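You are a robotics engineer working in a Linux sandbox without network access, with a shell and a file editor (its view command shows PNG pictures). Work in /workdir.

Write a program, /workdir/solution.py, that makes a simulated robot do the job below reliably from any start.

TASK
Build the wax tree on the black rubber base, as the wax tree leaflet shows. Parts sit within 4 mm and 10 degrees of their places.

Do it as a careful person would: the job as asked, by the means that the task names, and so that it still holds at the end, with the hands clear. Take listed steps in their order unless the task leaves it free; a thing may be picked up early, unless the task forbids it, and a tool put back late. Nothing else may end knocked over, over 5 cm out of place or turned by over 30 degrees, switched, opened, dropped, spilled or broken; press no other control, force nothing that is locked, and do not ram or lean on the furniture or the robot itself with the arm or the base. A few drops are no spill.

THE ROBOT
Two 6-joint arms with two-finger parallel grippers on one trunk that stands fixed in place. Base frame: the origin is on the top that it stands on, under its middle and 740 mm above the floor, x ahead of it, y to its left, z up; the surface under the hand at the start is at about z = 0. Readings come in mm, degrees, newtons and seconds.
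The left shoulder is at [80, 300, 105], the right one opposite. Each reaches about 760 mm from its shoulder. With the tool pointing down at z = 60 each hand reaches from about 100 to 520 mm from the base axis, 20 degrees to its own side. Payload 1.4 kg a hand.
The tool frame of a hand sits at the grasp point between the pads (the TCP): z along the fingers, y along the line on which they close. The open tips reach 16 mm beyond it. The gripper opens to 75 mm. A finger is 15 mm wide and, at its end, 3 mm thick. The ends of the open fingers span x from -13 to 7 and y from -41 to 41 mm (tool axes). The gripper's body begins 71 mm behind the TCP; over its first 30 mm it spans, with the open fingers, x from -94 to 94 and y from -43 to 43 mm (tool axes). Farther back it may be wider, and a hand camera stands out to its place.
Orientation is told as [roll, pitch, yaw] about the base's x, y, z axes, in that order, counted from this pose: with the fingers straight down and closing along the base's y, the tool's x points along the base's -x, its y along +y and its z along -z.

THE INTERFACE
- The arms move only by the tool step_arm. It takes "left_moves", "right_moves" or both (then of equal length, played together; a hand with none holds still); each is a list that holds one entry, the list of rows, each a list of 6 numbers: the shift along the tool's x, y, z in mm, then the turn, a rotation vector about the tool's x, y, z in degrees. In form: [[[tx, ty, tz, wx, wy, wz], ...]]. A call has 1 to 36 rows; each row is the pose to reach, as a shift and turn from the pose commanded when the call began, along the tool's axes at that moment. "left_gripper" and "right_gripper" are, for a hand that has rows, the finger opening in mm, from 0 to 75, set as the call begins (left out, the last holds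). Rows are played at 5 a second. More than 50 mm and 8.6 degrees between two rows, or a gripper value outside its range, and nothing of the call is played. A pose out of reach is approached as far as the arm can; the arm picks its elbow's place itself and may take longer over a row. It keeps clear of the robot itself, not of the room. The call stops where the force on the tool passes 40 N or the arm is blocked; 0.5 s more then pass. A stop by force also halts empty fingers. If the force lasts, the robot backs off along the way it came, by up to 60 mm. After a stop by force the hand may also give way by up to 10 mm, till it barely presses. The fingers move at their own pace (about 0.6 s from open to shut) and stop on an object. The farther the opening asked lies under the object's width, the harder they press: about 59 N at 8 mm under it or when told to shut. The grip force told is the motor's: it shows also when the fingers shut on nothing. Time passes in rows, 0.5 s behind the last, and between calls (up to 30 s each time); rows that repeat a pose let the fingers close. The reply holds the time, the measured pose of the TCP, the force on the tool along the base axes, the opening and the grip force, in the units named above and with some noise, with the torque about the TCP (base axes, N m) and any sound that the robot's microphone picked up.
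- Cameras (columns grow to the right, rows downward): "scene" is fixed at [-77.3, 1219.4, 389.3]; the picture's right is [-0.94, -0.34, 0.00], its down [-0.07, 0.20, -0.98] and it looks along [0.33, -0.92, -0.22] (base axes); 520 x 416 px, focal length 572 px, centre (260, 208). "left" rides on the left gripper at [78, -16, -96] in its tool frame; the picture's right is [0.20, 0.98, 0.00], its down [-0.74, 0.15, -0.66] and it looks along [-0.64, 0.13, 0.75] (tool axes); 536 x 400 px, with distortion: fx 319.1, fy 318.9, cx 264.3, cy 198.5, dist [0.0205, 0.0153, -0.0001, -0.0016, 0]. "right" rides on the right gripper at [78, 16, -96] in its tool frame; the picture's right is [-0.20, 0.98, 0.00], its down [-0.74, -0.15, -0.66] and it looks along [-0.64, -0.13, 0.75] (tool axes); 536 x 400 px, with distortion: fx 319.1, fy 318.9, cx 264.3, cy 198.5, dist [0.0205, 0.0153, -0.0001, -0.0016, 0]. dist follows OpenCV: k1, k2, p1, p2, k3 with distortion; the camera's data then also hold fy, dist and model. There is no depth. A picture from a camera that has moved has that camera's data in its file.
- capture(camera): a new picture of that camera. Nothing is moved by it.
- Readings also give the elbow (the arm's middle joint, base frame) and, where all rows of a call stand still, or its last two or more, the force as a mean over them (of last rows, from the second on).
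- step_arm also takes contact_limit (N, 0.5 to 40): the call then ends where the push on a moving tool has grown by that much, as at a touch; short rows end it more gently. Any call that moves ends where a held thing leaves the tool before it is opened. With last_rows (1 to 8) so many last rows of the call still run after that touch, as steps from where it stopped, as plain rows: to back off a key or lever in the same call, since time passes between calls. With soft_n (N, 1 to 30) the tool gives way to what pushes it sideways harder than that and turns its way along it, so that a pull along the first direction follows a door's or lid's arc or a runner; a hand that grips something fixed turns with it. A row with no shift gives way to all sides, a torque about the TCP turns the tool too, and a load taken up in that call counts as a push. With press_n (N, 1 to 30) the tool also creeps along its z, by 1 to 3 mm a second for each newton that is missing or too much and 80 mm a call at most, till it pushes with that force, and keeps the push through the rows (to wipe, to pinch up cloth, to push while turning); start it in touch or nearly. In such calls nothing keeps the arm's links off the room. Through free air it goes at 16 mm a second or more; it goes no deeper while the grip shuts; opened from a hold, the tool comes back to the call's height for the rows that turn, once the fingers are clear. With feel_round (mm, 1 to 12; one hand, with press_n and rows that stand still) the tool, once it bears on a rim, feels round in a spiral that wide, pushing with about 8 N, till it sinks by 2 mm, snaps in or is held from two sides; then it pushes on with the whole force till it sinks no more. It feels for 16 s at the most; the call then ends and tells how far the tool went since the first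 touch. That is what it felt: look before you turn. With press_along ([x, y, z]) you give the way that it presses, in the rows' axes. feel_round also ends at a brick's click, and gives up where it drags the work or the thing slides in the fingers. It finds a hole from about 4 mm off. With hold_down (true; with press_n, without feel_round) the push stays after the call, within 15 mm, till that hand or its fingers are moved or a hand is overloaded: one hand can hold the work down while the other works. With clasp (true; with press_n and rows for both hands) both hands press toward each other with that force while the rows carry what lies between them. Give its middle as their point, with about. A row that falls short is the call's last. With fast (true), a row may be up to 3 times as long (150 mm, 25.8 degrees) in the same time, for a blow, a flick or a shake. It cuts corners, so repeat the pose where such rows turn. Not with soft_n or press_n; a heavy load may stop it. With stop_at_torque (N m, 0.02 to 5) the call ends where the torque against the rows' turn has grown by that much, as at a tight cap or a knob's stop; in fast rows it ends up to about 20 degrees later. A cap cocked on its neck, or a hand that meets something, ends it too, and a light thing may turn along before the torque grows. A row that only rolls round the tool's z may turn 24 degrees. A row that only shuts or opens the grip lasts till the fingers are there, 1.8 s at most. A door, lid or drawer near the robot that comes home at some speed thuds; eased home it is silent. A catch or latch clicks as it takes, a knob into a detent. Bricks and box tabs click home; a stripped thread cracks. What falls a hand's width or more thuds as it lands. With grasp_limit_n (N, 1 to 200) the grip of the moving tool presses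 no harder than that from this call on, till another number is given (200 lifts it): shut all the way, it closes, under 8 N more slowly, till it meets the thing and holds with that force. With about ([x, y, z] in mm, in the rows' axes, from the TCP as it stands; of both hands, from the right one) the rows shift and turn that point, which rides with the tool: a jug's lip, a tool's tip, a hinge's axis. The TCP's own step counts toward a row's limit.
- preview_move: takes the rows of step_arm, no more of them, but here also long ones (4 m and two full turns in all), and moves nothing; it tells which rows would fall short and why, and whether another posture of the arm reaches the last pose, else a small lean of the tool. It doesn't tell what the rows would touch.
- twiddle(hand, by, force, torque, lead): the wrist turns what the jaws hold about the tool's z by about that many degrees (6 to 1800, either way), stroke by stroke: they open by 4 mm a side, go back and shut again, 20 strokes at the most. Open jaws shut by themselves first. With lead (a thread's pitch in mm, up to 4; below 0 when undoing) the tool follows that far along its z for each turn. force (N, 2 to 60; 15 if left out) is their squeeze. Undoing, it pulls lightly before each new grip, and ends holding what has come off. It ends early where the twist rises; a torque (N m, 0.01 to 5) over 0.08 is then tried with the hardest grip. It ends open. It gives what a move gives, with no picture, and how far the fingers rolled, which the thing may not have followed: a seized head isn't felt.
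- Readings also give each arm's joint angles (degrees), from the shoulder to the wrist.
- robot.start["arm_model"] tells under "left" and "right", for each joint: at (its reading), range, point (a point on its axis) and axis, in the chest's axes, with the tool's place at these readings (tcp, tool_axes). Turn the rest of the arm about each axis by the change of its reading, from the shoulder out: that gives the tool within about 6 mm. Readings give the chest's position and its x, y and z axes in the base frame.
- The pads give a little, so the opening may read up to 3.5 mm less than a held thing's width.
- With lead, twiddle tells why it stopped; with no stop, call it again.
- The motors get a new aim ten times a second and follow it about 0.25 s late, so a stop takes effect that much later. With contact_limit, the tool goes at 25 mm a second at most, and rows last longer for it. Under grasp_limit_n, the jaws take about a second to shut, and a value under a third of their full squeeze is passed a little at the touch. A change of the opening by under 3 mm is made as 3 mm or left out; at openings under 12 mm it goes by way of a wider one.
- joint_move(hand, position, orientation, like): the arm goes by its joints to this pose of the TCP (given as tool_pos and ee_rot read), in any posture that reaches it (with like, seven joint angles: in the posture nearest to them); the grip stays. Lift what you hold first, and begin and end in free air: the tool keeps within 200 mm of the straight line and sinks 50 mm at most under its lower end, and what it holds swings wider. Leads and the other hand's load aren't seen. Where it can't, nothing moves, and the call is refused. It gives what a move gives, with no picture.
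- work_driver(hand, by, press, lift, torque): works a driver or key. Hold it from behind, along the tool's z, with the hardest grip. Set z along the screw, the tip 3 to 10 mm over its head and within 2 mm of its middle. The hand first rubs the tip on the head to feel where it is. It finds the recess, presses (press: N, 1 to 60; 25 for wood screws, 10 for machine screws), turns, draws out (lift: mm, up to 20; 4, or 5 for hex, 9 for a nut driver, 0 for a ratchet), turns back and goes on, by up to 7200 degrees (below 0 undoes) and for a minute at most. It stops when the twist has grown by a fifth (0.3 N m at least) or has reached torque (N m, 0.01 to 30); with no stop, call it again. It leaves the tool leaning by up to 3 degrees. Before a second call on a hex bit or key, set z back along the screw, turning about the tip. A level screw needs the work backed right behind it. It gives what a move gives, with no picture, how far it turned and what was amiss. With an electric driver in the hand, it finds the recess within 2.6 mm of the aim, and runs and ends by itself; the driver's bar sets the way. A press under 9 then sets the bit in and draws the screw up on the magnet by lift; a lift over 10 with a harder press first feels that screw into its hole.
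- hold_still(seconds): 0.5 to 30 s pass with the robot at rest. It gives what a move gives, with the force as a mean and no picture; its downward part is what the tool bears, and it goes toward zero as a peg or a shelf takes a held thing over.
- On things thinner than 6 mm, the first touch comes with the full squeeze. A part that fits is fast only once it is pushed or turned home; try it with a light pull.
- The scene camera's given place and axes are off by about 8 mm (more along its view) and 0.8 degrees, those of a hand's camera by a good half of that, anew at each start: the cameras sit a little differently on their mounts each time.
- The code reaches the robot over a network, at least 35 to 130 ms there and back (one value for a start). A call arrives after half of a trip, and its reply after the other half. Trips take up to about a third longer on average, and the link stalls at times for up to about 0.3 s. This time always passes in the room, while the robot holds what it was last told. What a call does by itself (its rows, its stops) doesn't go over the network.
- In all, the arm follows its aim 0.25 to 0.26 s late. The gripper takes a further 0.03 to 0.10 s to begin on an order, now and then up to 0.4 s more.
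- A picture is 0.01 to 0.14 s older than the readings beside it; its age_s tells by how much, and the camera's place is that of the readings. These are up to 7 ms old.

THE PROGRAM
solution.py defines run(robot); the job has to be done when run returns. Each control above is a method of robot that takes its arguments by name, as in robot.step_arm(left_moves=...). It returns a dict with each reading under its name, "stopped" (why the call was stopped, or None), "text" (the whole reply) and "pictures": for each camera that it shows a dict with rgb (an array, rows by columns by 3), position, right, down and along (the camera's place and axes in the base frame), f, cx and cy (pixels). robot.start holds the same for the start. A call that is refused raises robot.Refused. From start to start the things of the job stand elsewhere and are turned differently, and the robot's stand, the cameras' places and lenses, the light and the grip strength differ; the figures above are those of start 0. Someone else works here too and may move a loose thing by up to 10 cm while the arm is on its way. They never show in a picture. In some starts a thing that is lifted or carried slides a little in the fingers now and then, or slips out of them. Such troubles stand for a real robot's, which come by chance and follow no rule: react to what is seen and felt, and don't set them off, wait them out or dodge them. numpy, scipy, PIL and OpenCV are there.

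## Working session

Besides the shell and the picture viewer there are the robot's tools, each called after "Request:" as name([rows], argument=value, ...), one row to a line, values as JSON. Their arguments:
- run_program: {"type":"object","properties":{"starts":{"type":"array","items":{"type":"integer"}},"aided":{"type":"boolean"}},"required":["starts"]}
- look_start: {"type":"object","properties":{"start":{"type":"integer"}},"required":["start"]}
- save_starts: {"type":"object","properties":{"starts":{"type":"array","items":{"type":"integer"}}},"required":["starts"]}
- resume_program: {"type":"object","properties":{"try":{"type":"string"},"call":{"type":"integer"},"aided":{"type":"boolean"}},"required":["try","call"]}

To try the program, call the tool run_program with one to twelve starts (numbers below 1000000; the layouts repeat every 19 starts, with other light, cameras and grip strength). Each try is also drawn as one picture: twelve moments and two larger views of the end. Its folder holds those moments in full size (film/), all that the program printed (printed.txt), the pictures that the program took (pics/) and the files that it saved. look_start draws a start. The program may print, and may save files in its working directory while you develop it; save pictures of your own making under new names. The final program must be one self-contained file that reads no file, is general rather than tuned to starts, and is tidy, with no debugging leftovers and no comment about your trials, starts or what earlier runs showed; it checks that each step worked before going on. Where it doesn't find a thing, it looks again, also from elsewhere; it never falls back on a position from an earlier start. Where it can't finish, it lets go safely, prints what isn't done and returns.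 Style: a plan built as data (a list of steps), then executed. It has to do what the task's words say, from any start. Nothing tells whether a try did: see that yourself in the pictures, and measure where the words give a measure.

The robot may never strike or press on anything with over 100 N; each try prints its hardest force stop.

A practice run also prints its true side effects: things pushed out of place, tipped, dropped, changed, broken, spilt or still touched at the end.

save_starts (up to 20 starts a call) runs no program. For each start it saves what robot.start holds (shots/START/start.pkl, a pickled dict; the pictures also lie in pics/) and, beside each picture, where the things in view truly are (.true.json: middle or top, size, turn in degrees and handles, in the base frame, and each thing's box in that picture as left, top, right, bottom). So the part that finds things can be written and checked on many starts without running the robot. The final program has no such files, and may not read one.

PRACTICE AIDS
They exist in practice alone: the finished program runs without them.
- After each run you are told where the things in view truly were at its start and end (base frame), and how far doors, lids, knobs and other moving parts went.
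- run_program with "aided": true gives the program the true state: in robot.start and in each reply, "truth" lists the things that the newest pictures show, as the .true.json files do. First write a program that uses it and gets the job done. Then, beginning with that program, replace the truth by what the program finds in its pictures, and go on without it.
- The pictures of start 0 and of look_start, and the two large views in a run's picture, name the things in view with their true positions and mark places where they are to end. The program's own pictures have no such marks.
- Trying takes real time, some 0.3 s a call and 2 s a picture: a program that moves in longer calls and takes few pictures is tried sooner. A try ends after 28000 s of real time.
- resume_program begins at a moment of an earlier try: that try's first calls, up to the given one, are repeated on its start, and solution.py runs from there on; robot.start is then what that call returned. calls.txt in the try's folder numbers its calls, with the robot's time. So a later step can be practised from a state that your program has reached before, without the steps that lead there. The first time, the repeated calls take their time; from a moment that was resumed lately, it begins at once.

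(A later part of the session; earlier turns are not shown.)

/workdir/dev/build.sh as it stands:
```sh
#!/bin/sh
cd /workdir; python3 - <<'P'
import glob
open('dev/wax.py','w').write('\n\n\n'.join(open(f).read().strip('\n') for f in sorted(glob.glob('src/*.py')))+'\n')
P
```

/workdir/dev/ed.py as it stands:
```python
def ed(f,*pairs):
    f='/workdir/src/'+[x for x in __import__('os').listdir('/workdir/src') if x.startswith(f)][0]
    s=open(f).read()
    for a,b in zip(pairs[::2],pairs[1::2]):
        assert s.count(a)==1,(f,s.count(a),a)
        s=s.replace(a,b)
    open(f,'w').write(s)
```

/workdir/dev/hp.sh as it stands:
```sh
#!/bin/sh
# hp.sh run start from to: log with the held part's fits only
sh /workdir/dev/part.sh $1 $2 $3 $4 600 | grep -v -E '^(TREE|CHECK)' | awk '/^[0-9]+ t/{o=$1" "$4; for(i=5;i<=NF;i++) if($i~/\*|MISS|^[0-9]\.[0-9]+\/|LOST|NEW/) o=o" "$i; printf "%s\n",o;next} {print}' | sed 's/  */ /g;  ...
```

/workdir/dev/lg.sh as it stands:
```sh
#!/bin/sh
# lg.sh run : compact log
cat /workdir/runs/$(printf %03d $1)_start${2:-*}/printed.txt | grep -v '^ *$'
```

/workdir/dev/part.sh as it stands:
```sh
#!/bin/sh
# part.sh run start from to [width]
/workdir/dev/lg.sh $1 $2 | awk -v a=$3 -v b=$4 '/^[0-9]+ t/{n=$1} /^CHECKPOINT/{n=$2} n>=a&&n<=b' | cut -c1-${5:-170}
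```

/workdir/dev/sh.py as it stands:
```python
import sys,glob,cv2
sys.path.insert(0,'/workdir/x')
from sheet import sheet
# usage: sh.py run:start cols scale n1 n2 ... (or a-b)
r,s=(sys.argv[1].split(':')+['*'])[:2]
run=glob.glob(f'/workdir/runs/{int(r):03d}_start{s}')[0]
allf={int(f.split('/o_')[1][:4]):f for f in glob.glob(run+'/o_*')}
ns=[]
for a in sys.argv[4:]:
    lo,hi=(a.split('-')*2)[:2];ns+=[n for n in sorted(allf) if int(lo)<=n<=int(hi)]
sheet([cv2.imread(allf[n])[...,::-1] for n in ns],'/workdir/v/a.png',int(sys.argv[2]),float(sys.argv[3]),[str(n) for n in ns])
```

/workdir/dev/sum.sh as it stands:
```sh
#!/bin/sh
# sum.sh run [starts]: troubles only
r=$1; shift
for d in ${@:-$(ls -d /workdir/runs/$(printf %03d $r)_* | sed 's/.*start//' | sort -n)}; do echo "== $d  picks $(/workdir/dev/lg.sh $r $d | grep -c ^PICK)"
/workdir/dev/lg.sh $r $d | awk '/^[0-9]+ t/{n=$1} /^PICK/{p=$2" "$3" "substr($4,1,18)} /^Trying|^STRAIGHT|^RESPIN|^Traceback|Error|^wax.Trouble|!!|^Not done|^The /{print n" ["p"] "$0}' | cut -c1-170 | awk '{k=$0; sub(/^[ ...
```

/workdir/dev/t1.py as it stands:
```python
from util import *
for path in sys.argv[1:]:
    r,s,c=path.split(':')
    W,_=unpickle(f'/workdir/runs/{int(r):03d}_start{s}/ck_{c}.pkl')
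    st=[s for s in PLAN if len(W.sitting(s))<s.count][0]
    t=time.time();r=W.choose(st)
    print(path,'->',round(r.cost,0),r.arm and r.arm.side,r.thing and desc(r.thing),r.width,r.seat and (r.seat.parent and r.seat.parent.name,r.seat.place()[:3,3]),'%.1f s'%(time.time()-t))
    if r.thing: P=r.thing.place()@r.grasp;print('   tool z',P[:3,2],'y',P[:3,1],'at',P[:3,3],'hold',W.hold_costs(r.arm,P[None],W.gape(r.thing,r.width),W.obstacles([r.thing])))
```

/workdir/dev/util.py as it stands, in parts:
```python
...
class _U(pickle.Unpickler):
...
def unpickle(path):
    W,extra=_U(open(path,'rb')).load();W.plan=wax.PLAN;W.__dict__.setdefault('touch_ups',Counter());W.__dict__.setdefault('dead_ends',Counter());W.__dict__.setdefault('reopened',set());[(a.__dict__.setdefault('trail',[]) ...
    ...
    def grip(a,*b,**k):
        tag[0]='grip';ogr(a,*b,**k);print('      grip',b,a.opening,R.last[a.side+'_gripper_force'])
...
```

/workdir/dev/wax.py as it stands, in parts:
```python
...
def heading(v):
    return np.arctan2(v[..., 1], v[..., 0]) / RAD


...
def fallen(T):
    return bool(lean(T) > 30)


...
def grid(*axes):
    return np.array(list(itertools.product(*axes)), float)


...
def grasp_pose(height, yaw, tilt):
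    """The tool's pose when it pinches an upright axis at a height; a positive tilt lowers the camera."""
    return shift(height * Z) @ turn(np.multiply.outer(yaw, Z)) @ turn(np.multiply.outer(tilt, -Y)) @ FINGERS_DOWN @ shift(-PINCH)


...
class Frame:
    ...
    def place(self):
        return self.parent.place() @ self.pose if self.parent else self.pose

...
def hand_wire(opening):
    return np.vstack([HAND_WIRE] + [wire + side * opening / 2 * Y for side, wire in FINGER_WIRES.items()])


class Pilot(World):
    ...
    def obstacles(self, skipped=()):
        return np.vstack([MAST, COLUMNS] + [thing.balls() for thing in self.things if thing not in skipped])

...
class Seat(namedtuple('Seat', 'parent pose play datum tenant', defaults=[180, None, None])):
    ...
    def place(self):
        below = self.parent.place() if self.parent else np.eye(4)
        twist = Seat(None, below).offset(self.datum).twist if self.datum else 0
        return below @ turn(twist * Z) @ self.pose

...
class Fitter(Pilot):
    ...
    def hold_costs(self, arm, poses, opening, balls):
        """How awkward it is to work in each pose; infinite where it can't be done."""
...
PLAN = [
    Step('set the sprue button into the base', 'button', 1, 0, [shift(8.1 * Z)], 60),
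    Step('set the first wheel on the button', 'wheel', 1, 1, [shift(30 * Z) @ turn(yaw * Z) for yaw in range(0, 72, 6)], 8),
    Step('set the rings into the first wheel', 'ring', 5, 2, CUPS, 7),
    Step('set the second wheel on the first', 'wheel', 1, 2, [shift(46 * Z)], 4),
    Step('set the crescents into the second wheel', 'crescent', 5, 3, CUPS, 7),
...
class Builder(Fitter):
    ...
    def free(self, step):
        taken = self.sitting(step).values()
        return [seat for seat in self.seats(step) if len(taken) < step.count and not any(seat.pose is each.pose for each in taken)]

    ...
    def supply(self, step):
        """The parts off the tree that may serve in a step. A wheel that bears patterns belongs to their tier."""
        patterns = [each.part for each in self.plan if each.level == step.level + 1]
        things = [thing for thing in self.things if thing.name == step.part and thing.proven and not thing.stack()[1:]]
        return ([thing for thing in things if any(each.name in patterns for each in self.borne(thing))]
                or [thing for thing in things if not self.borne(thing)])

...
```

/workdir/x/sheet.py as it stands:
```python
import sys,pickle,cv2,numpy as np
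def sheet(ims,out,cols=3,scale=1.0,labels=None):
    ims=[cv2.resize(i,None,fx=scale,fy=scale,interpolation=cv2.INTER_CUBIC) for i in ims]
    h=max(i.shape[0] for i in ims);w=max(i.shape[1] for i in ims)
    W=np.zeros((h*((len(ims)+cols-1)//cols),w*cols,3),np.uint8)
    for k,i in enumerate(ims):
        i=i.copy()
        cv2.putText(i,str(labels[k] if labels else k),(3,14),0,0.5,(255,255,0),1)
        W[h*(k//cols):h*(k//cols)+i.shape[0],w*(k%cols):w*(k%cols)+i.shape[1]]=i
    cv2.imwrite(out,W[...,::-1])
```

Request:
resume_program(try="030_start47", call=53, aided=true)

```text
start 47: the program ran to its end; ended at 431 s after 336 calls; force stops 0; side effects: none; picture: runs/033_start47/film.png
truly, at the start (base frame, mm): rubber sprue base middle [349.0, 256.0, 13.0], turned 74.0 degrees; wax sprue button middle [271.0, 239.0, 9.0], turned -104.0 degrees; wax runner wheel middle [137.0, 475.0, 29.0], turned 146.0 degrees; wax ring pattern middle [271.0, 60.0, 24.0], turned -90.0 degrees; wax ring pattern middle [317.0, 60.0, 24.0], turned -90.0 degrees; wax ring pattern middle [363.0, 61.0, 24.0], turned -90.0 degrees; wax ring pattern middle [409.0, 61.0, 24.0], turned -90.0 degrees; wax ring pattern middle [455.0, 61.0, 24.0], turned -90.0 degrees; wax runner wheel middle [250.0, 499.0, 29.0], turned -46.0 degrees; wax crescent pattern middle [271.0, 110.0, 20.0], turned -90.0 degrees; wax crescent pattern middle [317.0, 110.0, 20.0], turned -90.0 degrees; wax crescent pattern middle [363.0, 111.0, 20.0], turned -90.0 degrees; wax crescent pattern middle [409.0, 111.0, 20.0], turned -90.0 degrees; wax crescent pattern middle [455.0, 111.0, 20.0], turned -90.0 degrees; wax runner wheel middle [413.0, 585.0, 29.0], turned 151.0 degrees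; wax drop pattern middle [248.0, 388.0, 24.0], turned -83.0 degrees
truly, at the end (base frame, mm): rubber sprue base middle [349.0, 256.0, 13.0], turned 74.0 degrees; wax sprue button middle [349.0, 257.0, 29.0], turned -107.0 degrees; wax runner wheel middle [137.0, 475.0, 29.0], turned 146.0 degrees; wax ring pattern middle [271.0, 60.0, 24.0], turned -90.0 degrees; wax ring pattern middle [317.0, 60.0, 24.0], turned -90.0 degrees; wax ring pattern middle [363.0, 61.0, 24.0], turned -90.0 degrees; wax ring pattern middle [409.0, 61.0, 24.0], turned -90.0 degrees; wax ring pattern middle [455.0, 61.0, 24.0], turned -90.0 degrees; wax runner wheel middle [250.0, 499.0, 29.0], turned -46.0 degrees; wax crescent pattern middle [271.0, 110.0, 20.0], turned -90.0 degrees; wax crescent pattern middle [317.0, 110.0, 20.0], turned -90.0 degrees; wax crescent pattern middle [363.0, 111.0, 20.0], turned -90.0 degrees; wax crescent pattern middle [409.0, 111.0, 20.0], turned -90.0 degrees; wax crescent pattern middle [455.0, 111.0, 20.0], turned -90.0 degrees; wax runner wheel middle [413.0, 585.0, 29.0], turned 151.0 degrees; wax drop pattern middle [248.0, 388.0, 24.0], turned -83.0 degrees
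```

Request:
resume_program(try="030_start53", call=460, aided=true)

```text
start 53: the program ran to its end; ended at 916 s after 329 calls; force stops 0; side effects: none; picture: runs/034_start53/film.png
truly, at the start (base frame, mm): rubber sprue base middle [361.0, -64.0, 13.0], turned 62.0 degrees; wax sprue button middle [180.0, -46.0, 21.0], turned -107.0 degrees; wax runner wheel middle [169.0, 235.0, 29.0], turned -19.0 degrees; wax ring pattern middle [185.0, -277.0, 24.0], turned -79.0 degrees; wax ring pattern middle [230.0, -269.0, 24.0], turned -79.0 degrees; wax ring pattern middle [276.0, -260.0, 24.0], turned -79.0 degrees; wax ring pattern middle [321.0, -252.0, 24.0], turned -79.0 degrees; wax ring pattern middle [366.0, -243.0, 24.0], turned -79.0 degrees; wax runner wheel middle [362.0, 285.0, 29.0], turned -110.0 degrees; wax crescent pattern middle [176.0, -228.0, 20.0], turned -79.0 degrees; wax crescent pattern middle [221.0, -219.0, 20.0], turned -79.0 degrees; wax crescent pattern middle [266.0, -211.0, 20.0], turned -79.0 degrees; wax crescent pattern middle [312.0, -203.0, 20.0], turned -79.0 degrees; wax crescent pattern middle [357.0, -194.0, 20.0], turned -79.0 degrees; wax runner wheel middle [521.0, 291.0, 29.0], turned -105.0 degrees; wax drop pattern middle [176.0, 68.0, 24.0], turned -86.0 degrees
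truly, at the end (base frame, mm): rubber sprue base middle [361.0, -64.0, 13.0], turned 62.0 degrees; wax sprue button middle [361.0, -64.0, 28.0], turned 173.0 degrees; wax runner wheel middle [358.0, -65.0, 112.0], turned -69.0 degrees; wax ring pattern middle [377.0, -36.0, 60.0], turned -33.0 degrees; wax ring pattern middle [333.0, -76.0, 60.0], turned -65.0 degrees; wax ring pattern middle [390.0, -73.0, 60.0], turned 77.0 degrees; wax ring pattern middle [340.0, -41.0, 60.0], turned 41.0 degrees; wax ring pattern middle [361.0, -95.0, 60.0], turned 7.0 degrees; wax runner wheel middle [362.0, -61.0, 66.0], turned 147.0 degrees; wax crescent pattern middle [332.0, -75.0, 102.0], turned 112.0 degrees; wax crescent pattern middle [362.0, -95.0, 102.0], turned -178.0 degrees; wax crescent pattern middle [377.0, -39.0, 102.0], turned 143.0 degrees; wax crescent pattern middle [390.0, -72.0, 102.0], turned -104.0 degrees; wax crescent pattern middle [340.0, -40.0, 102.0], turned -144.0 degrees; wax runner wheel middle [533.0, 297.0, 29.0], turned -112.0 degrees; wax star pattern middle [255.0, -127.0, 8.0], turned -6.0 degrees
```

Request:
resume_program(try="030_start46", call=1216, aided=true)

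```text
start 46: the program ran to its end; ended at 1846 s after 103 calls; force stops 0; side effects: none; picture: runs/035_start46/film.png
truly, at the start (base frame, mm): rubber sprue base middle [377.0, 256.0, 13.0], turned 135.0 degrees; wax sprue button middle [214.0, 349.0, 21.0], turned -143.0 degrees; wax runner wheel middle [358.0, 563.0, 29.0], turned -80.0 degrees; wax runner wheel middle [140.0, 556.0, 29.0], turned -177.0 degrees; wax runner wheel middle [497.0, 541.0, 29.0], turned -14.0 degrees; wax drop pattern middle [260.0, 413.0, 24.0], turned -89.0 degrees; wax drop pattern middle [306.0, 414.0, 24.0], turned -89.0 degrees; wax drop pattern middle [352.0, 416.0, 24.0], turned -89.0 degrees; wax drop pattern middle [398.0, 417.0, 24.0], turned -89.0 degrees; wax drop pattern middle [444.0, 418.0, 24.0], turned -89.0 degrees; wax star pattern middle [177.0, 401.0, 24.0], turned -112.0 degrees; copper hook middle [238.0, -330.0, 38.0], turned -90.0 degrees; plating rack frame middle [390.0, -360.0, 108.0], turned -90.0 degrees; copper hook middle [238.0, -390.0, 38.0], turned -90.0 degrees; hook block middle [225.0, -360.0, 10.0], turned -90.0 degrees; pronged bar middle [350.0, -186.0, 9.0], turned 0.0 degrees
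truly, at the end (base frame, mm): rubber sprue base middle [377.0, 256.0, 13.0], turned 135.0 degrees; wax runner wheel middle [376.0, 259.0, 112.0], turned -157.0 degrees; wax ring pattern middle [346.0, 254.0, 60.0], turned -85.0 degrees; wax ring pattern middle [401.0, 276.0, 60.0], turned -49.0 degrees; wax runner wheel middle [379.0, 258.0, 66.0], turned 130.0 degrees; wax runner wheel middle [374.0, 256.0, 158.0], turned -86.0 degrees; wax drop pattern middle [365.0, 285.0, 151.0], turned 22.0 degrees; wax drop pattern middle [368.0, 227.0, 151.0], turned -19.0 degrees; wax star pattern middle [377.0, 256.0, 199.0], turned 57.0 degrees; copper hook middle [238.0, -330.0, 38.0], turned -90.0 degrees; copper hook middle [238.0, -390.0, 38.0], turned -90.0 degrees; sprue block middle [240.0, 269.0, 9.0], turned -91.0 degrees; hook block middle [225.0, -360.0, 10.0], turned -90.0 degrees; plating rack frame middle [390.0, -360.0, 108.0], turned -90.0 degrees; narrow pattern board middle [353.0, 416.0, 7.0], turned -89.0 degrees; pronged bar middle [350.0, -186.0, 9.0], turned 0.0 degrees
```

Request:
resume_program(try="030_start51", call=92, aided=true)

```text
start 51: the program ran to its end; ended at 1327 s after 850 calls; force stops 0; side effects: none; picture: runs/036_start51/film.png
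truly, at the start (base frame, mm): rubber sprue base middle [349.0, 88.0, 13.0], turned -100.0 degrees; wax sprue button middle [191.0, -34.0, 21.0], turned -41.0 degrees; wax runner wheel middle [140.0, 201.0, 29.0], turned -47.0 degrees; wax ring pattern middle [136.0, -158.0, 24.0], turned -87.0 degrees; wax ring pattern middle [182.0, -155.0, 24.0], turned -87.0 degrees; wax runner wheel middle [232.0, 328.0, 29.0], turned 63.0 degrees; wax crescent pattern middle [133.0, -108.0, 20.0], turned -87.0 degrees; wax crescent pattern middle [179.0, -105.0, 20.0], turned -87.0 degrees; wax crescent pattern middle [225.0, -103.0, 20.0], turned -87.0 degrees; wax crescent pattern middle [271.0, -101.0, 20.0], turned -87.0 degrees; wax crescent pattern middle [317.0, -98.0, 20.0], turned -87.0 degrees; wax runner wheel middle [384.0, 316.0, 29.0], turned 95.0 degrees; wax drop pattern middle [258.0, 197.0, 24.0], turned -87.0 degrees; wax drop pattern middle [304.0, 199.0, 24.0], turned -87.0 degrees; wax drop pattern middle [350.0, 201.0, 24.0], turned -87.0 degrees; wax drop pattern middle [395.0, 203.0, 24.0], turned -87.0 degrees
truly, at the end (base frame, mm): rubber sprue base middle [349.0, 88.0, 13.0], turned -100.0 degrees; wax runner wheel middle [373.0, 159.0, 37.0], turned 25.0 degrees; wax drop pattern middle [258.0, 197.0, 24.0], turned -87.0 degrees; wax drop pattern middle [304.0, 199.0, 24.0], turned -87.0 degrees; wax drop pattern middle [350.0, 201.0, 24.0], turned -87.0 degrees; wax star pattern middle [396.0, -29.0, 24.0], turned -146.0 degrees; pronged bar middle [350.0, -330.0, 9.0], turned 0.0 degrees; pronged bar middle [350.0, -274.0, 9.0], turned 0.0 degrees; pronged bar middle [350.0, -386.0, 9.0], turned 0.0 degrees; narrow pattern board middle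 [350.0, 201.0, 7.0], turned -87.0 degrees; wide pattern board middle [227.0, -128.0, 7.0], turned -87.0 degrees; copper hook middle [238.0, -530.0, 38.0], turned -90.0 degrees; sprue block middle [225.0, 70.0, 9.0], turned -90.0 degrees; hook block middle [225.0, -560.0, 10.0], turned -90.0 degrees; plating rack frame middle [390.0, -560.0, 108.0], turned -90.0 degrees; wax tree leaflet middle [588.0, 143.0, 133.0], turned -89.0 degrees
```

```bash
cd /workdir && for r in 32 33 34 35 36; do sh dev/sum.sh $r | grep -v -E 'joints allow|stops so far' | cut -c1-150; done
```

```text
== 50  picks 5
692 [678 right crescent(328.0,-18] Trying again: the crescent sticks in its hole.
869 [828 right crescent(244.9,-21] Not done ['set the third wheel on the second', 'set the drops into the third wheel', 'set the star on top']
TREE bu -0/0 | wh -1/0 | ri +4/7 -2/0 +1/7 +4/8 -3/8 | wh -1/0 | cr -3/7 +0/0 -1/1 -0/6 -2/0
== 47  picks 5
185 [75 left button(352.5,517.8] Trying again: the button does not find its seat.
202 [200 left button(300.5,613.1] Trying again: the button is not where it should be.
383 [226 left button(217.4,615.6] Not done ['set the first wheel on the button', 'set the rings into the first wheel', 'set the second wheel on the fi
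TREE bu +0/4(b2.2 h-0.1)
== 53  picks 6
786 [745 right crescent(215.8,-21] Not done ['set the third wheel on the second', 'set the drops into the third wheel', 'set the star on top']
TREE bu +0/0 | wh -2/0 | ri +2/5 +2/7 +2/7 +1/7 -3/7 | wh -0/0 | cr +1/0 -2/0 +0/0 -4/6 -3/7
== 46  picks 2
1314 [1252 left star(137.5,435.7,1] Not done []
TREE bu +0/0 | wh -1/0 | ri +1/0 +1/0 +3/0 +0/0 +0/1 | wh +1/0 | cr -2/0 -1/0 +2/0 -0/1 +0/0 | wh -0/1 | dr -0/4 -3/5 -1/6 +1/0 +1/3 | st -1/1
== 51  picks 12
737 [588 left crescent(222.2,-10] Trying again: no way is seen to set the third wheel on the second.
   x3
940 [588 left crescent(222.2,-10] Not done ['set the third wheel on the second', 'set the drops into the third wheel', 'set the star on top']
TREE bu +0/0 | wh +2/0 | ri +3/0 -0/7 +1/0 +5/7 +1/1 | wh +1/0 | cr -1/0 +5/0 -1/0 -1/0 -2/0
```

```bash
cd /workdir && sh dev/hp.sh 33 47 75 135 150 | grep -v -E '^ (nudge)' | head -90
```

```text
75 l
choose cost 76 0.1 s
PICK 75 left button(352.5,517.8,9.7 y16 l90.6 e10 m0) width 19 tilt -48
 glide left [ 17. 11. 105. 57. 43. -90.] err [ 0.14 0. 0.16 -0.15 -0.1 0.22] [362. 481. 84.] F [0.4 0.5 0.1]
78 l
 glide left [ 17. 13. 110. 49. 43. -90.] err [ 0.19 0.24 -0.13 0.2 -0.1 0.11] [362. 481. 51.] F [1.1 1.2 0.7]
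80 l
 glide left [ 17. 16. 114. 43. 43. -90.] err [0.05 0. 0. 0.47 0.06 0.16] [361. 480. 23.] F [-0.3 -0.9 -0.7]
82 l
 error [ 3.27 0.13 -1.87 0.13 -0.51 -0. ]
84 l
 error [ 2.81 1.07 1.09 0.25 -0.47 0.03]
86 l
 grip (0,) 17.7 26.5
88 l bu*0.79/35/1
 glide left [ 17. 12. 106. 55. 43. -91.] err [ 0. -0.14 0.07 -0.16 0.01 -0.11] [363. 481. 75.] F [-0.5 -0.2 -0.7]
90 l bu*0.89/35/2
in hand [-0.93 0.23 0.31 2.23 0.32 5.69]
 glide left [-12. -1. 115. 57. 44. 3.] err [ 0.11 0.05 0.17 0.51 -0.03 0.06] [324. 366. 131.] F [0.1 0.1 0.2]
 glide left [-41. -10. 138. 40. 46. 98.] err [ 0.01 -0. -0.04 0.07 -0.08 -0.13] [339. 252. 110.] F [ 0.6 0. -0.2]
93 l bu*0.94/36/1  [ 0.74 0.55 61.71 -0.15 -0.82 0.22] on [348.28 257.91 0.02 0.02 0.01 0.01]
 !! 94 ["right joints allow a turn about the tool's z of: [70.0, -70.0]"]
 glide right [ -0. -43. 110. 83. -1. -0.] err [-0.69 -0.02 -0.01 -0.08 0.11 0.1 ] [ 180. -303. 219.] F [-1. 2.1 -0.5]
 glide right [ 56. -28. 110. 84. 0. 0.] err [-0.02 0.14 0.01 0.12 0.7 0.1 ] [ 138. -177. 187.] F [ 0.9 0.4 -0.2]
 glide right [ 41. 39. 58. 47. 18. -23.] err [ 0.15 0.19 -0.31 -0.2 -0.28 0.22] [441. 87. 124.] F [ 1.6 0.9 -0.1]
97 l bu*0.91/34/9  [ 0.75 0.51 62.14 -0.82 -0.79 0.63] on [348.29 257.91 0.02 0.02 0.01 0.01]
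98 r bu*0.97/29/5  [ 0.36 0.32 62.21 -1.35 0.1 1. ] on [348.29 257.96 0.02 0.02 -0. 0.01]
 glide left [-41. -7. 145. 27. 44. 99.] err [-0.2 0.41 -0.15 0.38 -0.04 -0.41] [340. 250. 70.] F [ 0.6 -0.7 0. ]
100 l bu*1.00/35/6  [-2.69 1.04 22.78 -0.75 0.89 -0.06] on [348.3 257.97 0.02 0.02 0. 0.01]
101 r bu*0.96/24/3  [-2.71 0.94 22.29 -0.84 0.81 -0.01] on [348.28 257.98 0.04 0.03 0. 0.01]
 error [ 3.2 6.34 -0.87 -0.43 0.1 -0. ]
103 l bu*0.97/34/5  [-0.79 0.33 19.98 -1.22 -0.58 0.09] on [348.28 257.97 0.04 0.03 0. 0.01]
104 r bu*0.96/25/2  [-0.83 0.38 20.3 -1.26 -0.39 0.16] on [348.27 257.98 0.04 0.03 0. 0.01]
 error [ 2.98 0.73 0.43 -1.16 0.21 -0.02]
106 l bu*0.93/34/3  [-0.53 0.05 20.75 -1.55 -0.66 0.23] on [348.26 257.97 0.04 0.04 -0. 0.01]
107 r bu*0.92/25/3  [-0.61 0.02 20.68 -1.56 -0.49 0.28] on [348.26 257.98 0.05 0.04 -0. 0.01]
 error [ 2.55 -0.94 0.16 -1.39 0.32 -0.03]
109 l bu*0.97/34/2  [-2.36 -0.6 21.09 -1.78 -0.04 0.29] on [348.26 257.97 0.05 0.04 -0. 0.01]
110 r bu*1.00/25/4  [-2.42 -0.58 21.2 -1.76 0.12 0.31] on [348.25 257.97 0.05 0.05 -0. 0. ]
 error [-2.5 3.66 -0.17 -1.11 0.61 -0.03]
112 l bu*0.90/34/3  [-1.33 -0.39 21.06 -1.97 1.77 2.03] on [348.26 257.98 0.05 0.05 -0. 0. ]
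113 r bu*0.96/26/3  [-1.39 -0.4 21.1 -1.98 1.89 2.05] on [348.26 257.98 0.05 0.05 -0. 0. ]
 error [ 0.08 0.61 -0.09 0.01 1.47 -0.2 ]
 SINK 7.3 [ 0. 1.4 -0.05 -0.03 0.37 -0.03] F [-1. 1.5 1.1]
115 l bu*0.85/34/1  [ 0.53 -0.48 17. -2.01 0.47 2.11] on [348.33 258.01 0.05 0.06 0. 0. ]
116 r bu*0.95/21/1  [ 0.54 -0.29 17.18 -1.74 0.57 2.11] on [348.26 257.94 0.05 0.06 0. 0.01]
 SINK 3.4 [-0.1 0.81 0.07 -0.05 0.73 -0.06] F [1.1 0.9 1. ]
118 l bu*0.89/35/5  [ 2.76 -1.69 15.73 -3.21 -0.88 2.35] on [348.2 258.02 0.05 0.06 0. 0. ]
119 r bu*0.94/17/2  [ 2.83 -1.28 16.06 -2.56 -0.94 2.27] on [348.23 258.01 0.05 0.06 0. 0. ]
121 l bu*0.97/35/1  [ 0.1 -2.15 24.61 -3.07 0.98 2.35] on [348.2 257.95 0.05 0.06 0. 0. ]
122 r bu*0.89/28/2  [-0.12 -2.2 23.96 -2.86 1.2 2.31] on [348.2 257.95 0.05 0.06 -0. 0. ]
123 l bu*0.90/35/2  [ 0.03 -2.31 23.94 -3.04 0.95 2.33] on [348.19 257.92 0.05 0.06 -0. 0. ]
124 r bu*0.83/27/3  [-0.03 -2.27 24.12 -3.06 1.12 2.34] on [348.2 257.92 0.05 0.06 -0. 0. ]
 error [-0.71 -9.85 -2.2 -1.31 1.47 -0.22]
126 l bu*0.91/33/1  [-0.46 -0.52 19.73 -2.12 0.75 2.12] on [348.2 257.94 0.05 0.06 -0. 0. ]
127 r bu*0.90/23/2  [-0.49 -0.49 19.62 -2.01 0.78 2.1 ] on [348.21 257.94 0.05 0.06 -0. 0. ]
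 error [ 0.03 -1.05 0.85 -0.58 1.3 -0.2 ]
129 l bu*0.89/35/1  [-0.91 -0.55 20.63 -2.06 0.96 2.04] on [348.21 257.95 0.05 0.06 -0. 0. ]
130 r bu*0.96/27/5  [-1.02 -0.49 20.69 -1.95 1.2 2.05] on [348.22 257.95 0.05 0.06 -0.01 0. ]
 SINK 6.9 [-0.02 1.39 0. -0.02 0.39 -0.02] F [0.2 0.8 0.8]
132 l bu*0.80/33/0  [ 1.07 -0.86 16.64 -2.11 -0.29 2.09] on [348.21 257.99 0.05 0.06 -0.01 -0. ]
133 r bu*0.95/20/4  [ 1.09 -0.32 17.01 -1.24 -0.2 2. ] on [348.15 257.92 0.05 0.06 -0. 0. ]
135 l bu*0.85/34/2  [-0.86 -1.02 22.94 -1.79 1.27 2.04] on [348.23 258.04 0.05 0.06 -0. 0. ]
```

```bash
cd /workdir && sh dev/part.sh 33 47 112 119 190 | grep look;  sh dev/part.sh 33 47 226 400 150 | grep -E 'PICK|SINK|PRESS|in hand|glide' | head -50; sh dev/part.sh 33 47 370 386 170; python3 dev/sh.py 33:47 2 0.8 115 116 374 375
```

```text
112 t195.9 look l ba1.00/144/0 bu*0.90/34/3 le1.00/22/0 cr1.00/43/0 cr1.00/40/1 ri0.96/23/1
113 t195.9 look r le1.00/93/0 ba1.00/53/0 cr0.96/49/1 bu*0.96/26/3 dr1.00/17/1
115 t197.7 look l ba1.00/147/1 bu*0.85/34/1 cr1.00/43/1 cr1.00/30/1 ri1.00/17/2
116 t197.7 look r le1.00/93/0 ba1.00/42/2 cr1.00/48/0 bu*0.95/21/1 dr1.00/17/2
118 t199.5 look l ba1.00/147/0 bu*0.89/35/5 cr1.00/39/1 cr1.00/17/1
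119 t199.5 look r le1.00/93/0 ba1.00/39/1 cr0.94/49/0 bu*0.94/17/2 dr1.00/17/1
PICK 226 left button(217.4,615.6,8.5 y-70 l89.2 e5 m0) width 19 tilt -45
      glide left [ 67.   4. 104.  55. -10.  41.] err [ 0.04 -0.11  0.13  0.12  0.39  0.29] [181. 603. 103.] F [-0.3  1.2  0.5]
      glide left [ 81.  -2. 120.  38. -37.  50.] err [ 0.09  0.14 -0.11 -0.44  0.23  0.19] [178. 606.  83.] F [0.6 0.9 0.2]
      glide left [ 81.  -0. 126.  30. -38.  50.] err [ 0.    0.21 -0.12 -0.07 -0.05  0.04] [181. 603.  50.] F [-0.2  0.9 -0.5]
      glide left [ 81.   3. 131.  23. -38.  50.] err [ 0.14  0.02  0.22 -0.3  -0.17  0.22] [180. 602.  21.] F [-0.5 -1.4  0.1]
      glide left [ 81.  -2. 123.  36. -38.  50.] err [-0.2   0.07 -0.03  0.2   0.18 -0.3 ] [180. 602.  72.] F [-0.5  0.5  0.5]
in hand [-3.97  0.15  0.98  0.16  9.81  0.93]
      glide left [ 23.  -9. 101.  56.  -1.  33.] err [-0.08 -0.03 -0.15  0.39 -0.22 -0.13] [344. 443. 196.] F [0.9 0.7 0.4]
      glide left [-36.   4. 116.  64.  34.  80.] err [-0.01 -0.03 -0.11  0.28 -0.17  0.  ] [344. 251. 112.] F [-0.7  0.   0.3]
      glide right [ -0. -43. 110.  84.  -0.  -1.] err [-0.54 -0.31  0.03 -0.18 -0.22  0.1 ] [ 179. -302.  218.] F [-0.4  1.2 -0.6]
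      glide right [ 86. -28. 110.  84.   0.   0.] err [-0.41  0.01 -0.11  0.02  0.83 -0.16] [  66. -154.  188.] F [ 0.3 -0.3  0.4]
      glide right [ 32.  13. 101.  35.  48. -50.] err [ 0.16 -0.28 -0.07  0.14 -0.35  0.08] [353.   3. 123.] F [ 0.  -0.1  0.5]
      glide left [-36.   6. 124.  53.  35.  80.] err [-0.16  0.1  -0.24  0.56 -0.18 -0.29] [344. 250.  73.] F [0.3 0.  0.2]
      SINK 6.0 [0.02 1.26 0.03 0.03 0.88 0.07] F [ 0.5 -0.4  1.5]
      SINK 6.8 [-0.16  1.29  0.02  0.09  0.3  -0.02] F [-0.4 -0.5  0.6]
      SINK 3.2 [-0.21  0.23  0.03  0.09  0.37  0.01] F [-0.6  0.3  0. ]
      SINK 7.4 [-0.08  1.52  0.06  0.11  0.48 -0.01] F [-0.1  0.   0.6]
      SINK 2.7 [-0.08  0.31  0.    0.1   0.43 -0.07] F [-0.5  0.3  1.1]
      SINK 2.9 [-0.08  0.16  0.04 -0.01  0.26  0.07] F [0.4 0.6 1.7]
      SINK 6.9 [-0.02  1.73  0.02  0.14  0.18  0.02] F [ 1.1 -0.6  0.3]
      PRESS 0 [ 0.    1.86  1.2  -3.07 -0.    0.  ] got [-0.44  1.29  1.01 -2.03  0.79 -0.01] F [-1.6 -2.4  5.1]
      PRESS 2 [-0.    0.85  0.5  -1.36 -0.    0.  ] got [-0.37  0.47  0.52 -0.77  0.8  -0.02] F [-0.8 -2.   6.6]
      PRESS 6 [ 0.    0.6   0.33 -0.93  0.    0.  ] got [-0.19  0.44  0.26 -0.44  0.38  0.01] F [-0.9 -1.3  9.2]
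      glide left [-42.  12. 120.  62.  49.  70.] err [ 0.16 -0.21  0.04  0.05  0.02  0.28] [343. 251. 100.] F [ 0.  -0.6  0.5]
      glide right [ 32.  12.  93.  44.  47. -50.] err [-0.09  0.26 -0.16 -0.18  0.02 -0.1 ] [355.   3. 163.] F [0.6 1.1 0.7]
      glide right [ 80. -28. 110.  84.   0.   0.] err [-0.23  0.01  0.    0.11  0.26 -0.11] [  82. -156.  188.] F [0.1 1.1 0.7]
      glide right [ -0. -43. 110.  83.  -1.  -0.] err [-0.37 -0.11  0.19 -0.13 -0.5   0.35] [ 180. -308.  219.] F [-0.4 -0.1 -0.2]
      glide right [  0. -28. 110.  84.   0.   0.] err [-0.29 -0.25  0.39 -0.14 -0.01 -0.33] [ 205. -302.  188.] F [-0.1  1.  -0.5]
      glide left [  0. -28. 110.  84.   0.   0.] err [ 0.09 -0.3   0.17  0.08 -0.12  0.19] [204. 301. 189.] F [ 0.6  0.3 -0.2]
      glide right [  0. -28. 110.  84.   0.   0.] err [-0.11 -0.25  0.29 -0.14 -0.12 -0.2 ] [ 206. -301.  188.] F [ 0.7  0.2 -1.7]
371 t402.3 look l ba1.00/150/0 bu*0.81/34/5
      in seat [ 1.82 -0.11  5.02  1.44 -1.46  0.1 ] sd [0.45 0.87 0.55] on [348.3  257.74   0.04  -0.04   0.01   0.24]
372 t402.3 look r ri0.96/47/0 ri1.00/26/1 ri1.00/48/0 ba0.97/33/1 ri1.00/55/0 le1.00/63/0 cr0.94/22/2 cr0.89/23/4 cr1.00/34/1 cr0.97/31/1 cr0.94/35/1
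      in seat [ 1.81 -0.11  5.01  1.45 -1.47  0.1 ] sd [0.45 0.87 0.55] on [348.26 257.82   0.04  -0.04   0.01   0.25]
      PRESS 6 [ 0.    0.6   0.33 -0.93  0.    0.  ] got [-0.19  0.44  0.26 -0.44  0.38  0.01] F [-0.9 -1.3  9.2]
375 t405.1 look l ba0.98/155/0 bu*0.79/35/5
      in seat [ 2.13 -0.59  3.32  0.25 -2.51 -0.25] sd [0.55 1.03 0.55] on [348.28 257.8    0.04  -0.04   0.01   0.25]
376 t405.1 look r ri0.98/48/0 ri1.00/26/1 ri0.98/49/0 ri1.00/14/1 ba1.00/31/2 ri1.00/55/0 le1.00/63/0 cr0.71/24/1 cr0.89/18/2 cr1.00/34/0 cr0.94/31/1 cr0.97/35/1
      in seat [ 2.13 -0.59  3.31  0.25 -2.51 -0.28] sd [0.55 1.03 0.55] on [348.25 257.71   0.04  -0.04   0.01   0.26]
      grip (np.float64(20.5),) 20.2 0.0
      grip (np.float64(29.2),) 29.2 0.0
379 t407.5 look l ba0.94/156/0 bu0.88/59/3
      in seat [ 1.54 -1.09  0.61 -2.21 -3.11 -3.58] sd [0.44 0.99 1.14] on [348.38 257.67   0.04  -0.04   0.01   3.53]
380 t407.5 look r ri0.98/48/0 ri1.00/26/1 ri0.98/49/0 ri1.00/14/1 ba1.00/31/1 ri1.00/55/0 le1.00/63/0 cr0.95/21/2 cr0.94/18/1 cr1.00/34/0 cr1.00/31/1 cr0.97/35/1
      in seat [ 1.55 -1.09  0.6  -2.18 -3.14 -3.7 ] sd [0.44 0.99 1.14] on [348.33 257.73   0.04  -0.04   0.01   3.66]
      glide left [-42.  12. 120.  62.  49.  70.] err [ 0.16 -0.21  0.04  0.05  0.02  0.28] [343. 251. 100.] F [ 0.  -0.6  0.5]
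382 t410.0 look l ba0.99/111/0 bu1.00/43/3 le1.00/18/0 dr0.89/18/10 cr1.00/17/1
      in seat [ 1.4  -1.68  0.71 -3.08 -2.77 -7.25] sd [0.33 0.6  1.02] on [347.91 257.82   0.04  -0.04   0.01   7.26]
383 t410.0 look r ri0.96/47/0 ri1.00/26/1 ri0.98/49/0 ba0.98/59/1 ri0.98/56/0 le1.00/63/0 cr0.83/23/2 cr0.88/26/1 cr1.00/34/1 cr0.97/31/1 cr0.97/35/1 bu0.90/20/2
      in seat [ 1.49 -1.58 -0.11 -2.47 -2.9  -6.01] sd [0.33 0.59 0.38] on [347.98 257.74   0.04  -0.05   0.01   6.02]
CHECKPOINT 383
TREE bu +0/4(b2.2 h-0.1)
      glide right [ 32.  12.  93.  44.  47. -50.] err [-0.09  0.26 -0.16 -0.18  0.02 -0.1 ] [355.   3. 163.] F [0.6 1.1 0.7]
      glide right [ 80. -28. 110.  84.   0.   0.] err [-0.23  0.01  0.    0.11  0.26 -0.11] [  82. -156.  188.] F [0.1 1.1 0.7]
      glide right [ -0. -43. 110.  83.  -1.  -0.] err [-0.37 -0.11  0.19 -0.13 -0.5   0.35] [ 180. -308.  219.] F [-0.4 -0.1 -0.2]
      glide right [  0. -28. 110.  84.   0.   0.] err [-0.29 -0.25  0.39 -0.14 -0.01 -0.33] [ 205. -302.  188.] F [-0.1  1.  -0.5]
      glide left [  0. -28. 110.  84.   0.   0.] err [ 0.09 -0.3   0.17  0.08 -0.12  0.19] [204. 301. 189.] F [ 0.6  0.3 -0.2]
      glide right [  0. -28. 110.  84.   0.   0.] err [-0.11 -0.25  0.29 -0.14 -0.12 -0.2 ] [ 206. -301.  188.] F [ 0.7  0.2 -1.7]
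Not done ['set the first wheel on the button', 'set the rings into the first wheel', 'set the second wheel on the first', 'set the crescents into the second wheel', 'set 
```

View /workdir/v/a.png

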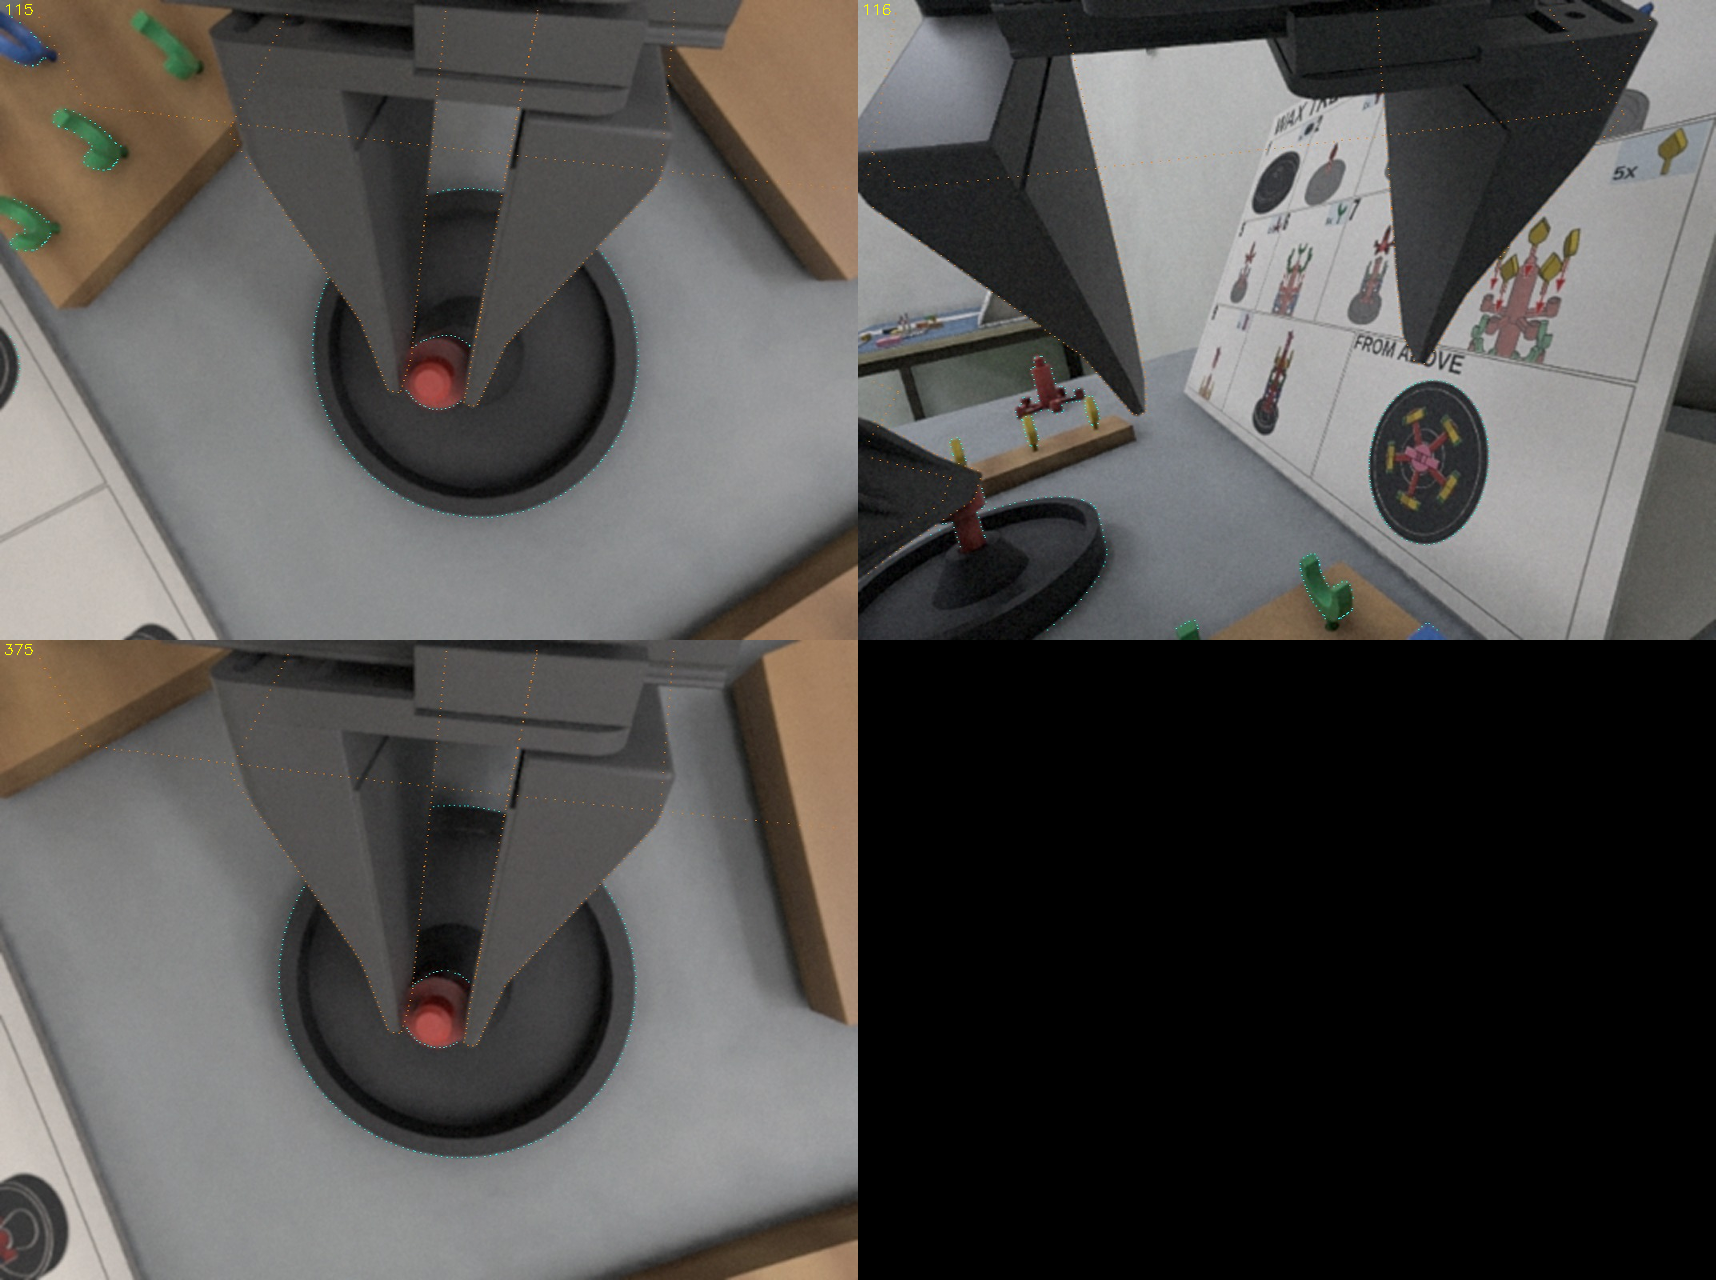

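```bash
cd /workdir && cat > dev/e31.py <<'E'
from ed import ed
ed('i_','''            yield grip.width, place @ grasp_pose(grip.height, yaws, tilts), grip.cost + np.minimum(((tilts - 22) / 14) ** 2, 25)
''','''            costs = grip.cost + np.minimum(((tilts - 22) / 14) ** 2, 25) + 2 * np.clip(-15 - tilts, 0, 25)
            yield grip.width, place @ grasp_pose(grip.height, yaws, tilts), costs
''','''and how awkward each of them is."""''','''and how awkward each of them is.
        With the camera tilted far up, the part hides its own lower end."""''')
E
python3 dev/e31.py && sh dev/build.sh && OMP_NUM_THREADS=1 python3 dev/t1.py 30:47:53 33:47:75 33:47:226 30:47:277; cat > dev/t7.py <<'E'
from util import *
for ck in '033_start47/ck_75','030_start47/ck_277':
  W,_=unpickle(f'/workdir/runs/{ck}.pkl')
  t=W.supply(PLAN[0])[0];seat=W.free(PLAN[0])[0];a=W.arms[0]
  for h in 25,32:
    for tilt in 48,51,54,57:
      P=seat.place()@grasp_pose(h,np.arange(0,360,20.),np.full(18,tilt))
      print(h,tilt,W.hold_costs(a,P,31,W.obstacles([t])).round())
E
OMP_NUM_THREADS=1 python3 dev/t7.py
```

```text
30:47:53 -> 140.0 left button(250.8,245.1,9.7 y77 l91.5 e6 m0) 21.47853868925432 (None, array([353.9 , 515.57,  10.3 ])) 7.8 s
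   tool z [ 0.26  0.01 -0.97] y [-0.04  1.   -0.  ] at [271.9  239.77  18.55] hold [4.47]
33:47:75 -> 102.0 left button(352.5,517.8,9.7 y16 l90.6 e10 m0) 19.00744159237587 (None, array([180.07, 616.81,   9.82])) 10.2 s
   tool z [ 0. -0. -1.] y [0.96 0.28 0.  ] at [359.28 494.81  18.44] hold [3.37]
33:47:226 -> 55.0 left button(217.4,615.6,8.5 y-70 l89.2 e5 m0) 19.03686341606914 (None, array([367.26, 476.83,   9.25])) 9.3 s
   tool z [-0.  0. -1.] y [-0.35  0.94  0.  ] at [193.06 606.43  17.91] hold [2.43]
30:47:277 -> 86.0 left button(297.5,189.5,7.7 y-58 l92.5 e10 m0) 18.954858327786543 (None, array([369.97, 478.11,  10.8 ])) 12.4 s
   tool z [-0. -0. -1.] y [-0.49  0.87 -0.  ] at [274.83 176.86  15.57] hold [1.25]
25 48 [136. 136.  48.  inf  inf  inf  inf  inf  inf  inf  inf  inf  inf  inf  inf  inf  inf 135.]
25 51 [695. 696. 438.  inf  inf  inf  inf  inf  inf  inf  inf  inf  inf  inf  inf  inf  inf 692.]
25 54 [1703. 1704. 1277.   inf   inf   inf   inf   inf   inf   inf   inf   inf   inf   inf   inf   inf   inf 1699.]
25 57 [inf inf inf inf inf inf inf inf inf inf inf inf inf inf inf inf inf inf]
32 48 [ 9.  9.  6. 42. inf inf inf inf inf inf inf inf inf inf inf inf inf  9.]
32 51 [145. 145.  51.  inf  inf  inf  inf  inf  inf  inf  inf  inf  inf  inf  inf  inf  inf 144.]
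32 54 [714. 715. 451.  inf  inf  inf  inf  inf  inf  inf  inf  inf  inf  inf  inf  inf  inf 711.]
32 57 [1721. 1722. 1292.   inf   inf   inf   inf   inf   inf   inf   inf   inf   inf   inf   inf   inf   inf 1717.]
25 48 [123. 118.  37.  inf  inf  inf  inf  inf  inf  inf  inf  inf  inf  inf  inf  inf  inf 127.]
25 51 [664. 651. 395.  inf  inf  inf  inf  inf  inf  inf  inf  inf  inf  inf  inf  inf  inf 673.]
25 54 [1654. 1634. 1620.   inf   inf   inf   inf   inf   inf   inf   inf   inf   inf   inf   inf   inf   inf 1669.]
25 57 [inf inf inf inf inf inf inf inf inf inf inf inf inf inf inf inf inf inf]
32 48 [ 8.  8.  6. 18. inf inf inf inf inf inf inf inf inf inf inf inf inf  8.]
32 51 [132. 126.  39.  inf  inf  inf  inf  inf  inf  inf  inf  inf  inf  inf  inf  inf  inf 136.]
32 54 [683. 670. 661.  inf  inf  inf  inf  inf  inf  inf  inf  inf  inf  inf  inf  inf  inf 692.]
32 57 [1673. 1652. 1638.   inf   inf   inf   inf   inf   inf   inf   inf   inf   inf   inf   inf   inf   inf 1687.]
```

```bash
cd /workdir && cat > dev/e31.py <<'E'
from ed import ed
ed('i_','''            yaws, tilts = grid(grip.headings, range(-120, 121, 3) if fallen(place) else range(-60, 76, 5)).T
''','''            headings = grip.headings or heading(place[2]) + np.arange(0, 360, 180 if fallen(place) else 10)
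            yaws, tilts = grid(headings, range(-120, 121) if fallen(place) else range(-60, 76, 5)).T
''','np.minimum(5 - hand_wire(opening)[:, 2] / 3, 18) ','np.minimum(5 - hand_wire(opening)[:, 2] / 3, 12) ')
ed('b_','ALL_ROUND = range(0, 360, 10)','ALL_ROUND = ()')
ed('g_','berths / 2','berths / 3')
E
python3 dev/e31.py && sh dev/build.sh && OMP_NUM_THREADS=1 python3 dev/t1.py 30:47:53 30:47:74 30:47:213 30:47:234 33:47:75 33:47:226 30:47:277 30:53:460 30:46:1216;OMP_NUM_THREADS=1 python3 dev/t7.py | head -8
```

```text
30:47:53 -> 70.0 left button(250.8,245.1,9.7 y77 l91.5 e6 m0) 21.47853868925432 (None, array([366.1 , 476.43,  10.3 ])) 4.9 s
   tool z [ 0.26  0.01 -0.97] y [-0.04  1.   -0.  ] at [271.9  239.77  18.55] hold [4.47]
30:47:74 -> 48.0 left button(298.8,196.6,8.6 y-62 l91.0 e7 m0) 19.03043011482454 (None, array([369.33, 477.75,  10.05])) 9.3 s
   tool z [ 0. -0. -1.] y [-0.46  0.89  0.  ] at [275.68 184.77  17.2 ] hold [1.24]
30:47:213 -> 44.0 left button(173.8,126.9,8.8 y119 l90.1 e9 m0) 21.398446933292355 (None, array([109.47,  18.41,   9.52])) 11.7 s
   tool z [ 0. -0. -1.] y [ 0.7  -0.72 -0.  ] at [196.23 139.94  17.79] hold [1.51]
30:47:234 -> 43.0 left button(305.6,184.6,8.5 y-62 l89.4 e10 m0) 18.950695844217268 (None, array([369.81, 478.  ,   9.28])) 9.9 s
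   tool z [ 0.  0. -1.] y [-0.48  0.88  0.  ] at [282.75 172.11  17.81] hold [1.33]
33:47:75 -> 64.0 left button(352.5,517.8,9.7 y16 l90.6 e10 m0) 19.00744159237587 (None, array([365.8 , 476.34,   9.82])) 7.2 s
   tool z [ 0. -0. -1.] y [0.96 0.28 0.  ] at [359.28 494.81  18.44] hold [3.37]
33:47:226 -> 45.0 left button(217.4,615.6,8.5 y-70 l89.2 e5 m0) 19.03686341606914 (None, array([292.74, 631.17,   9.25])) 6.6 s
   tool z [-0.  0. -1.] y [-0.35  0.94  0.  ] at [193.06 606.43  17.91] hold [2.43]
30:47:277 -> 51.0 left button(297.5,189.5,7.7 y-58 l92.5 e10 m0) 18.954858327786543 (None, array([369.97, 478.11,  10.8 ])) 9.7 s
   tool z [-0. -0. -1.] y [-0.49  0.87 -0.  ] at [274.83 176.86  15.57] hold [1.25]
30:53:460 -> 72.0 right crescent(214.1,-178.5,1.3 y-44 l68.3 e2 m0) 32.714893851593644 (None, array([ 134.59, -138.01,    1.61])) 5.0 s
   tool z [ 0.  0. -1.] y [-0.99 -0.16  0.  ] at [ 198.76 -182.22   18.28] hold [6.2]
30:46:1216 -> 308.0 left star(207.0,414.8,7.8 y107 l65.5 e2 m0) 31.592501070272533 (None, array([128.76, 431.  ,   8.61])) 4.8 s
   tool z [-0.26  0.02 -0.97] y [0.09 1.   0.  ] at [232.41 427.16  28.82] hold [2.14]
25 48 [22. 22. 14. inf inf inf inf inf inf inf inf inf inf inf inf inf inf 22.]
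25 51 [266. 266.  24.  inf  inf  inf  inf  inf  inf  inf  inf  inf  inf  inf  inf  inf  inf 264.]
25 54 [962. 962. 183.  inf  inf  inf  inf  inf  inf  inf  inf  inf  inf  inf  inf  inf  inf 958.]
25 57 [inf inf inf inf inf inf inf inf inf inf inf inf inf inf inf inf inf inf]
32 48 [ 6.  6.  6. 40. inf inf inf inf inf inf inf inf inf inf inf inf inf  6.]
32 51 [20. 19. 11. inf inf inf inf inf inf inf inf inf inf inf inf inf inf 20.]
32 54 [276. 277.  21.  inf  inf  inf  inf  inf  inf  inf  inf  inf  inf  inf  inf  inf  inf 275.]
32 57 [975. 975. 186.  inf  inf  inf  inf  inf  inf  inf  inf  inf  inf  inf  inf  inf  inf 971.]
```

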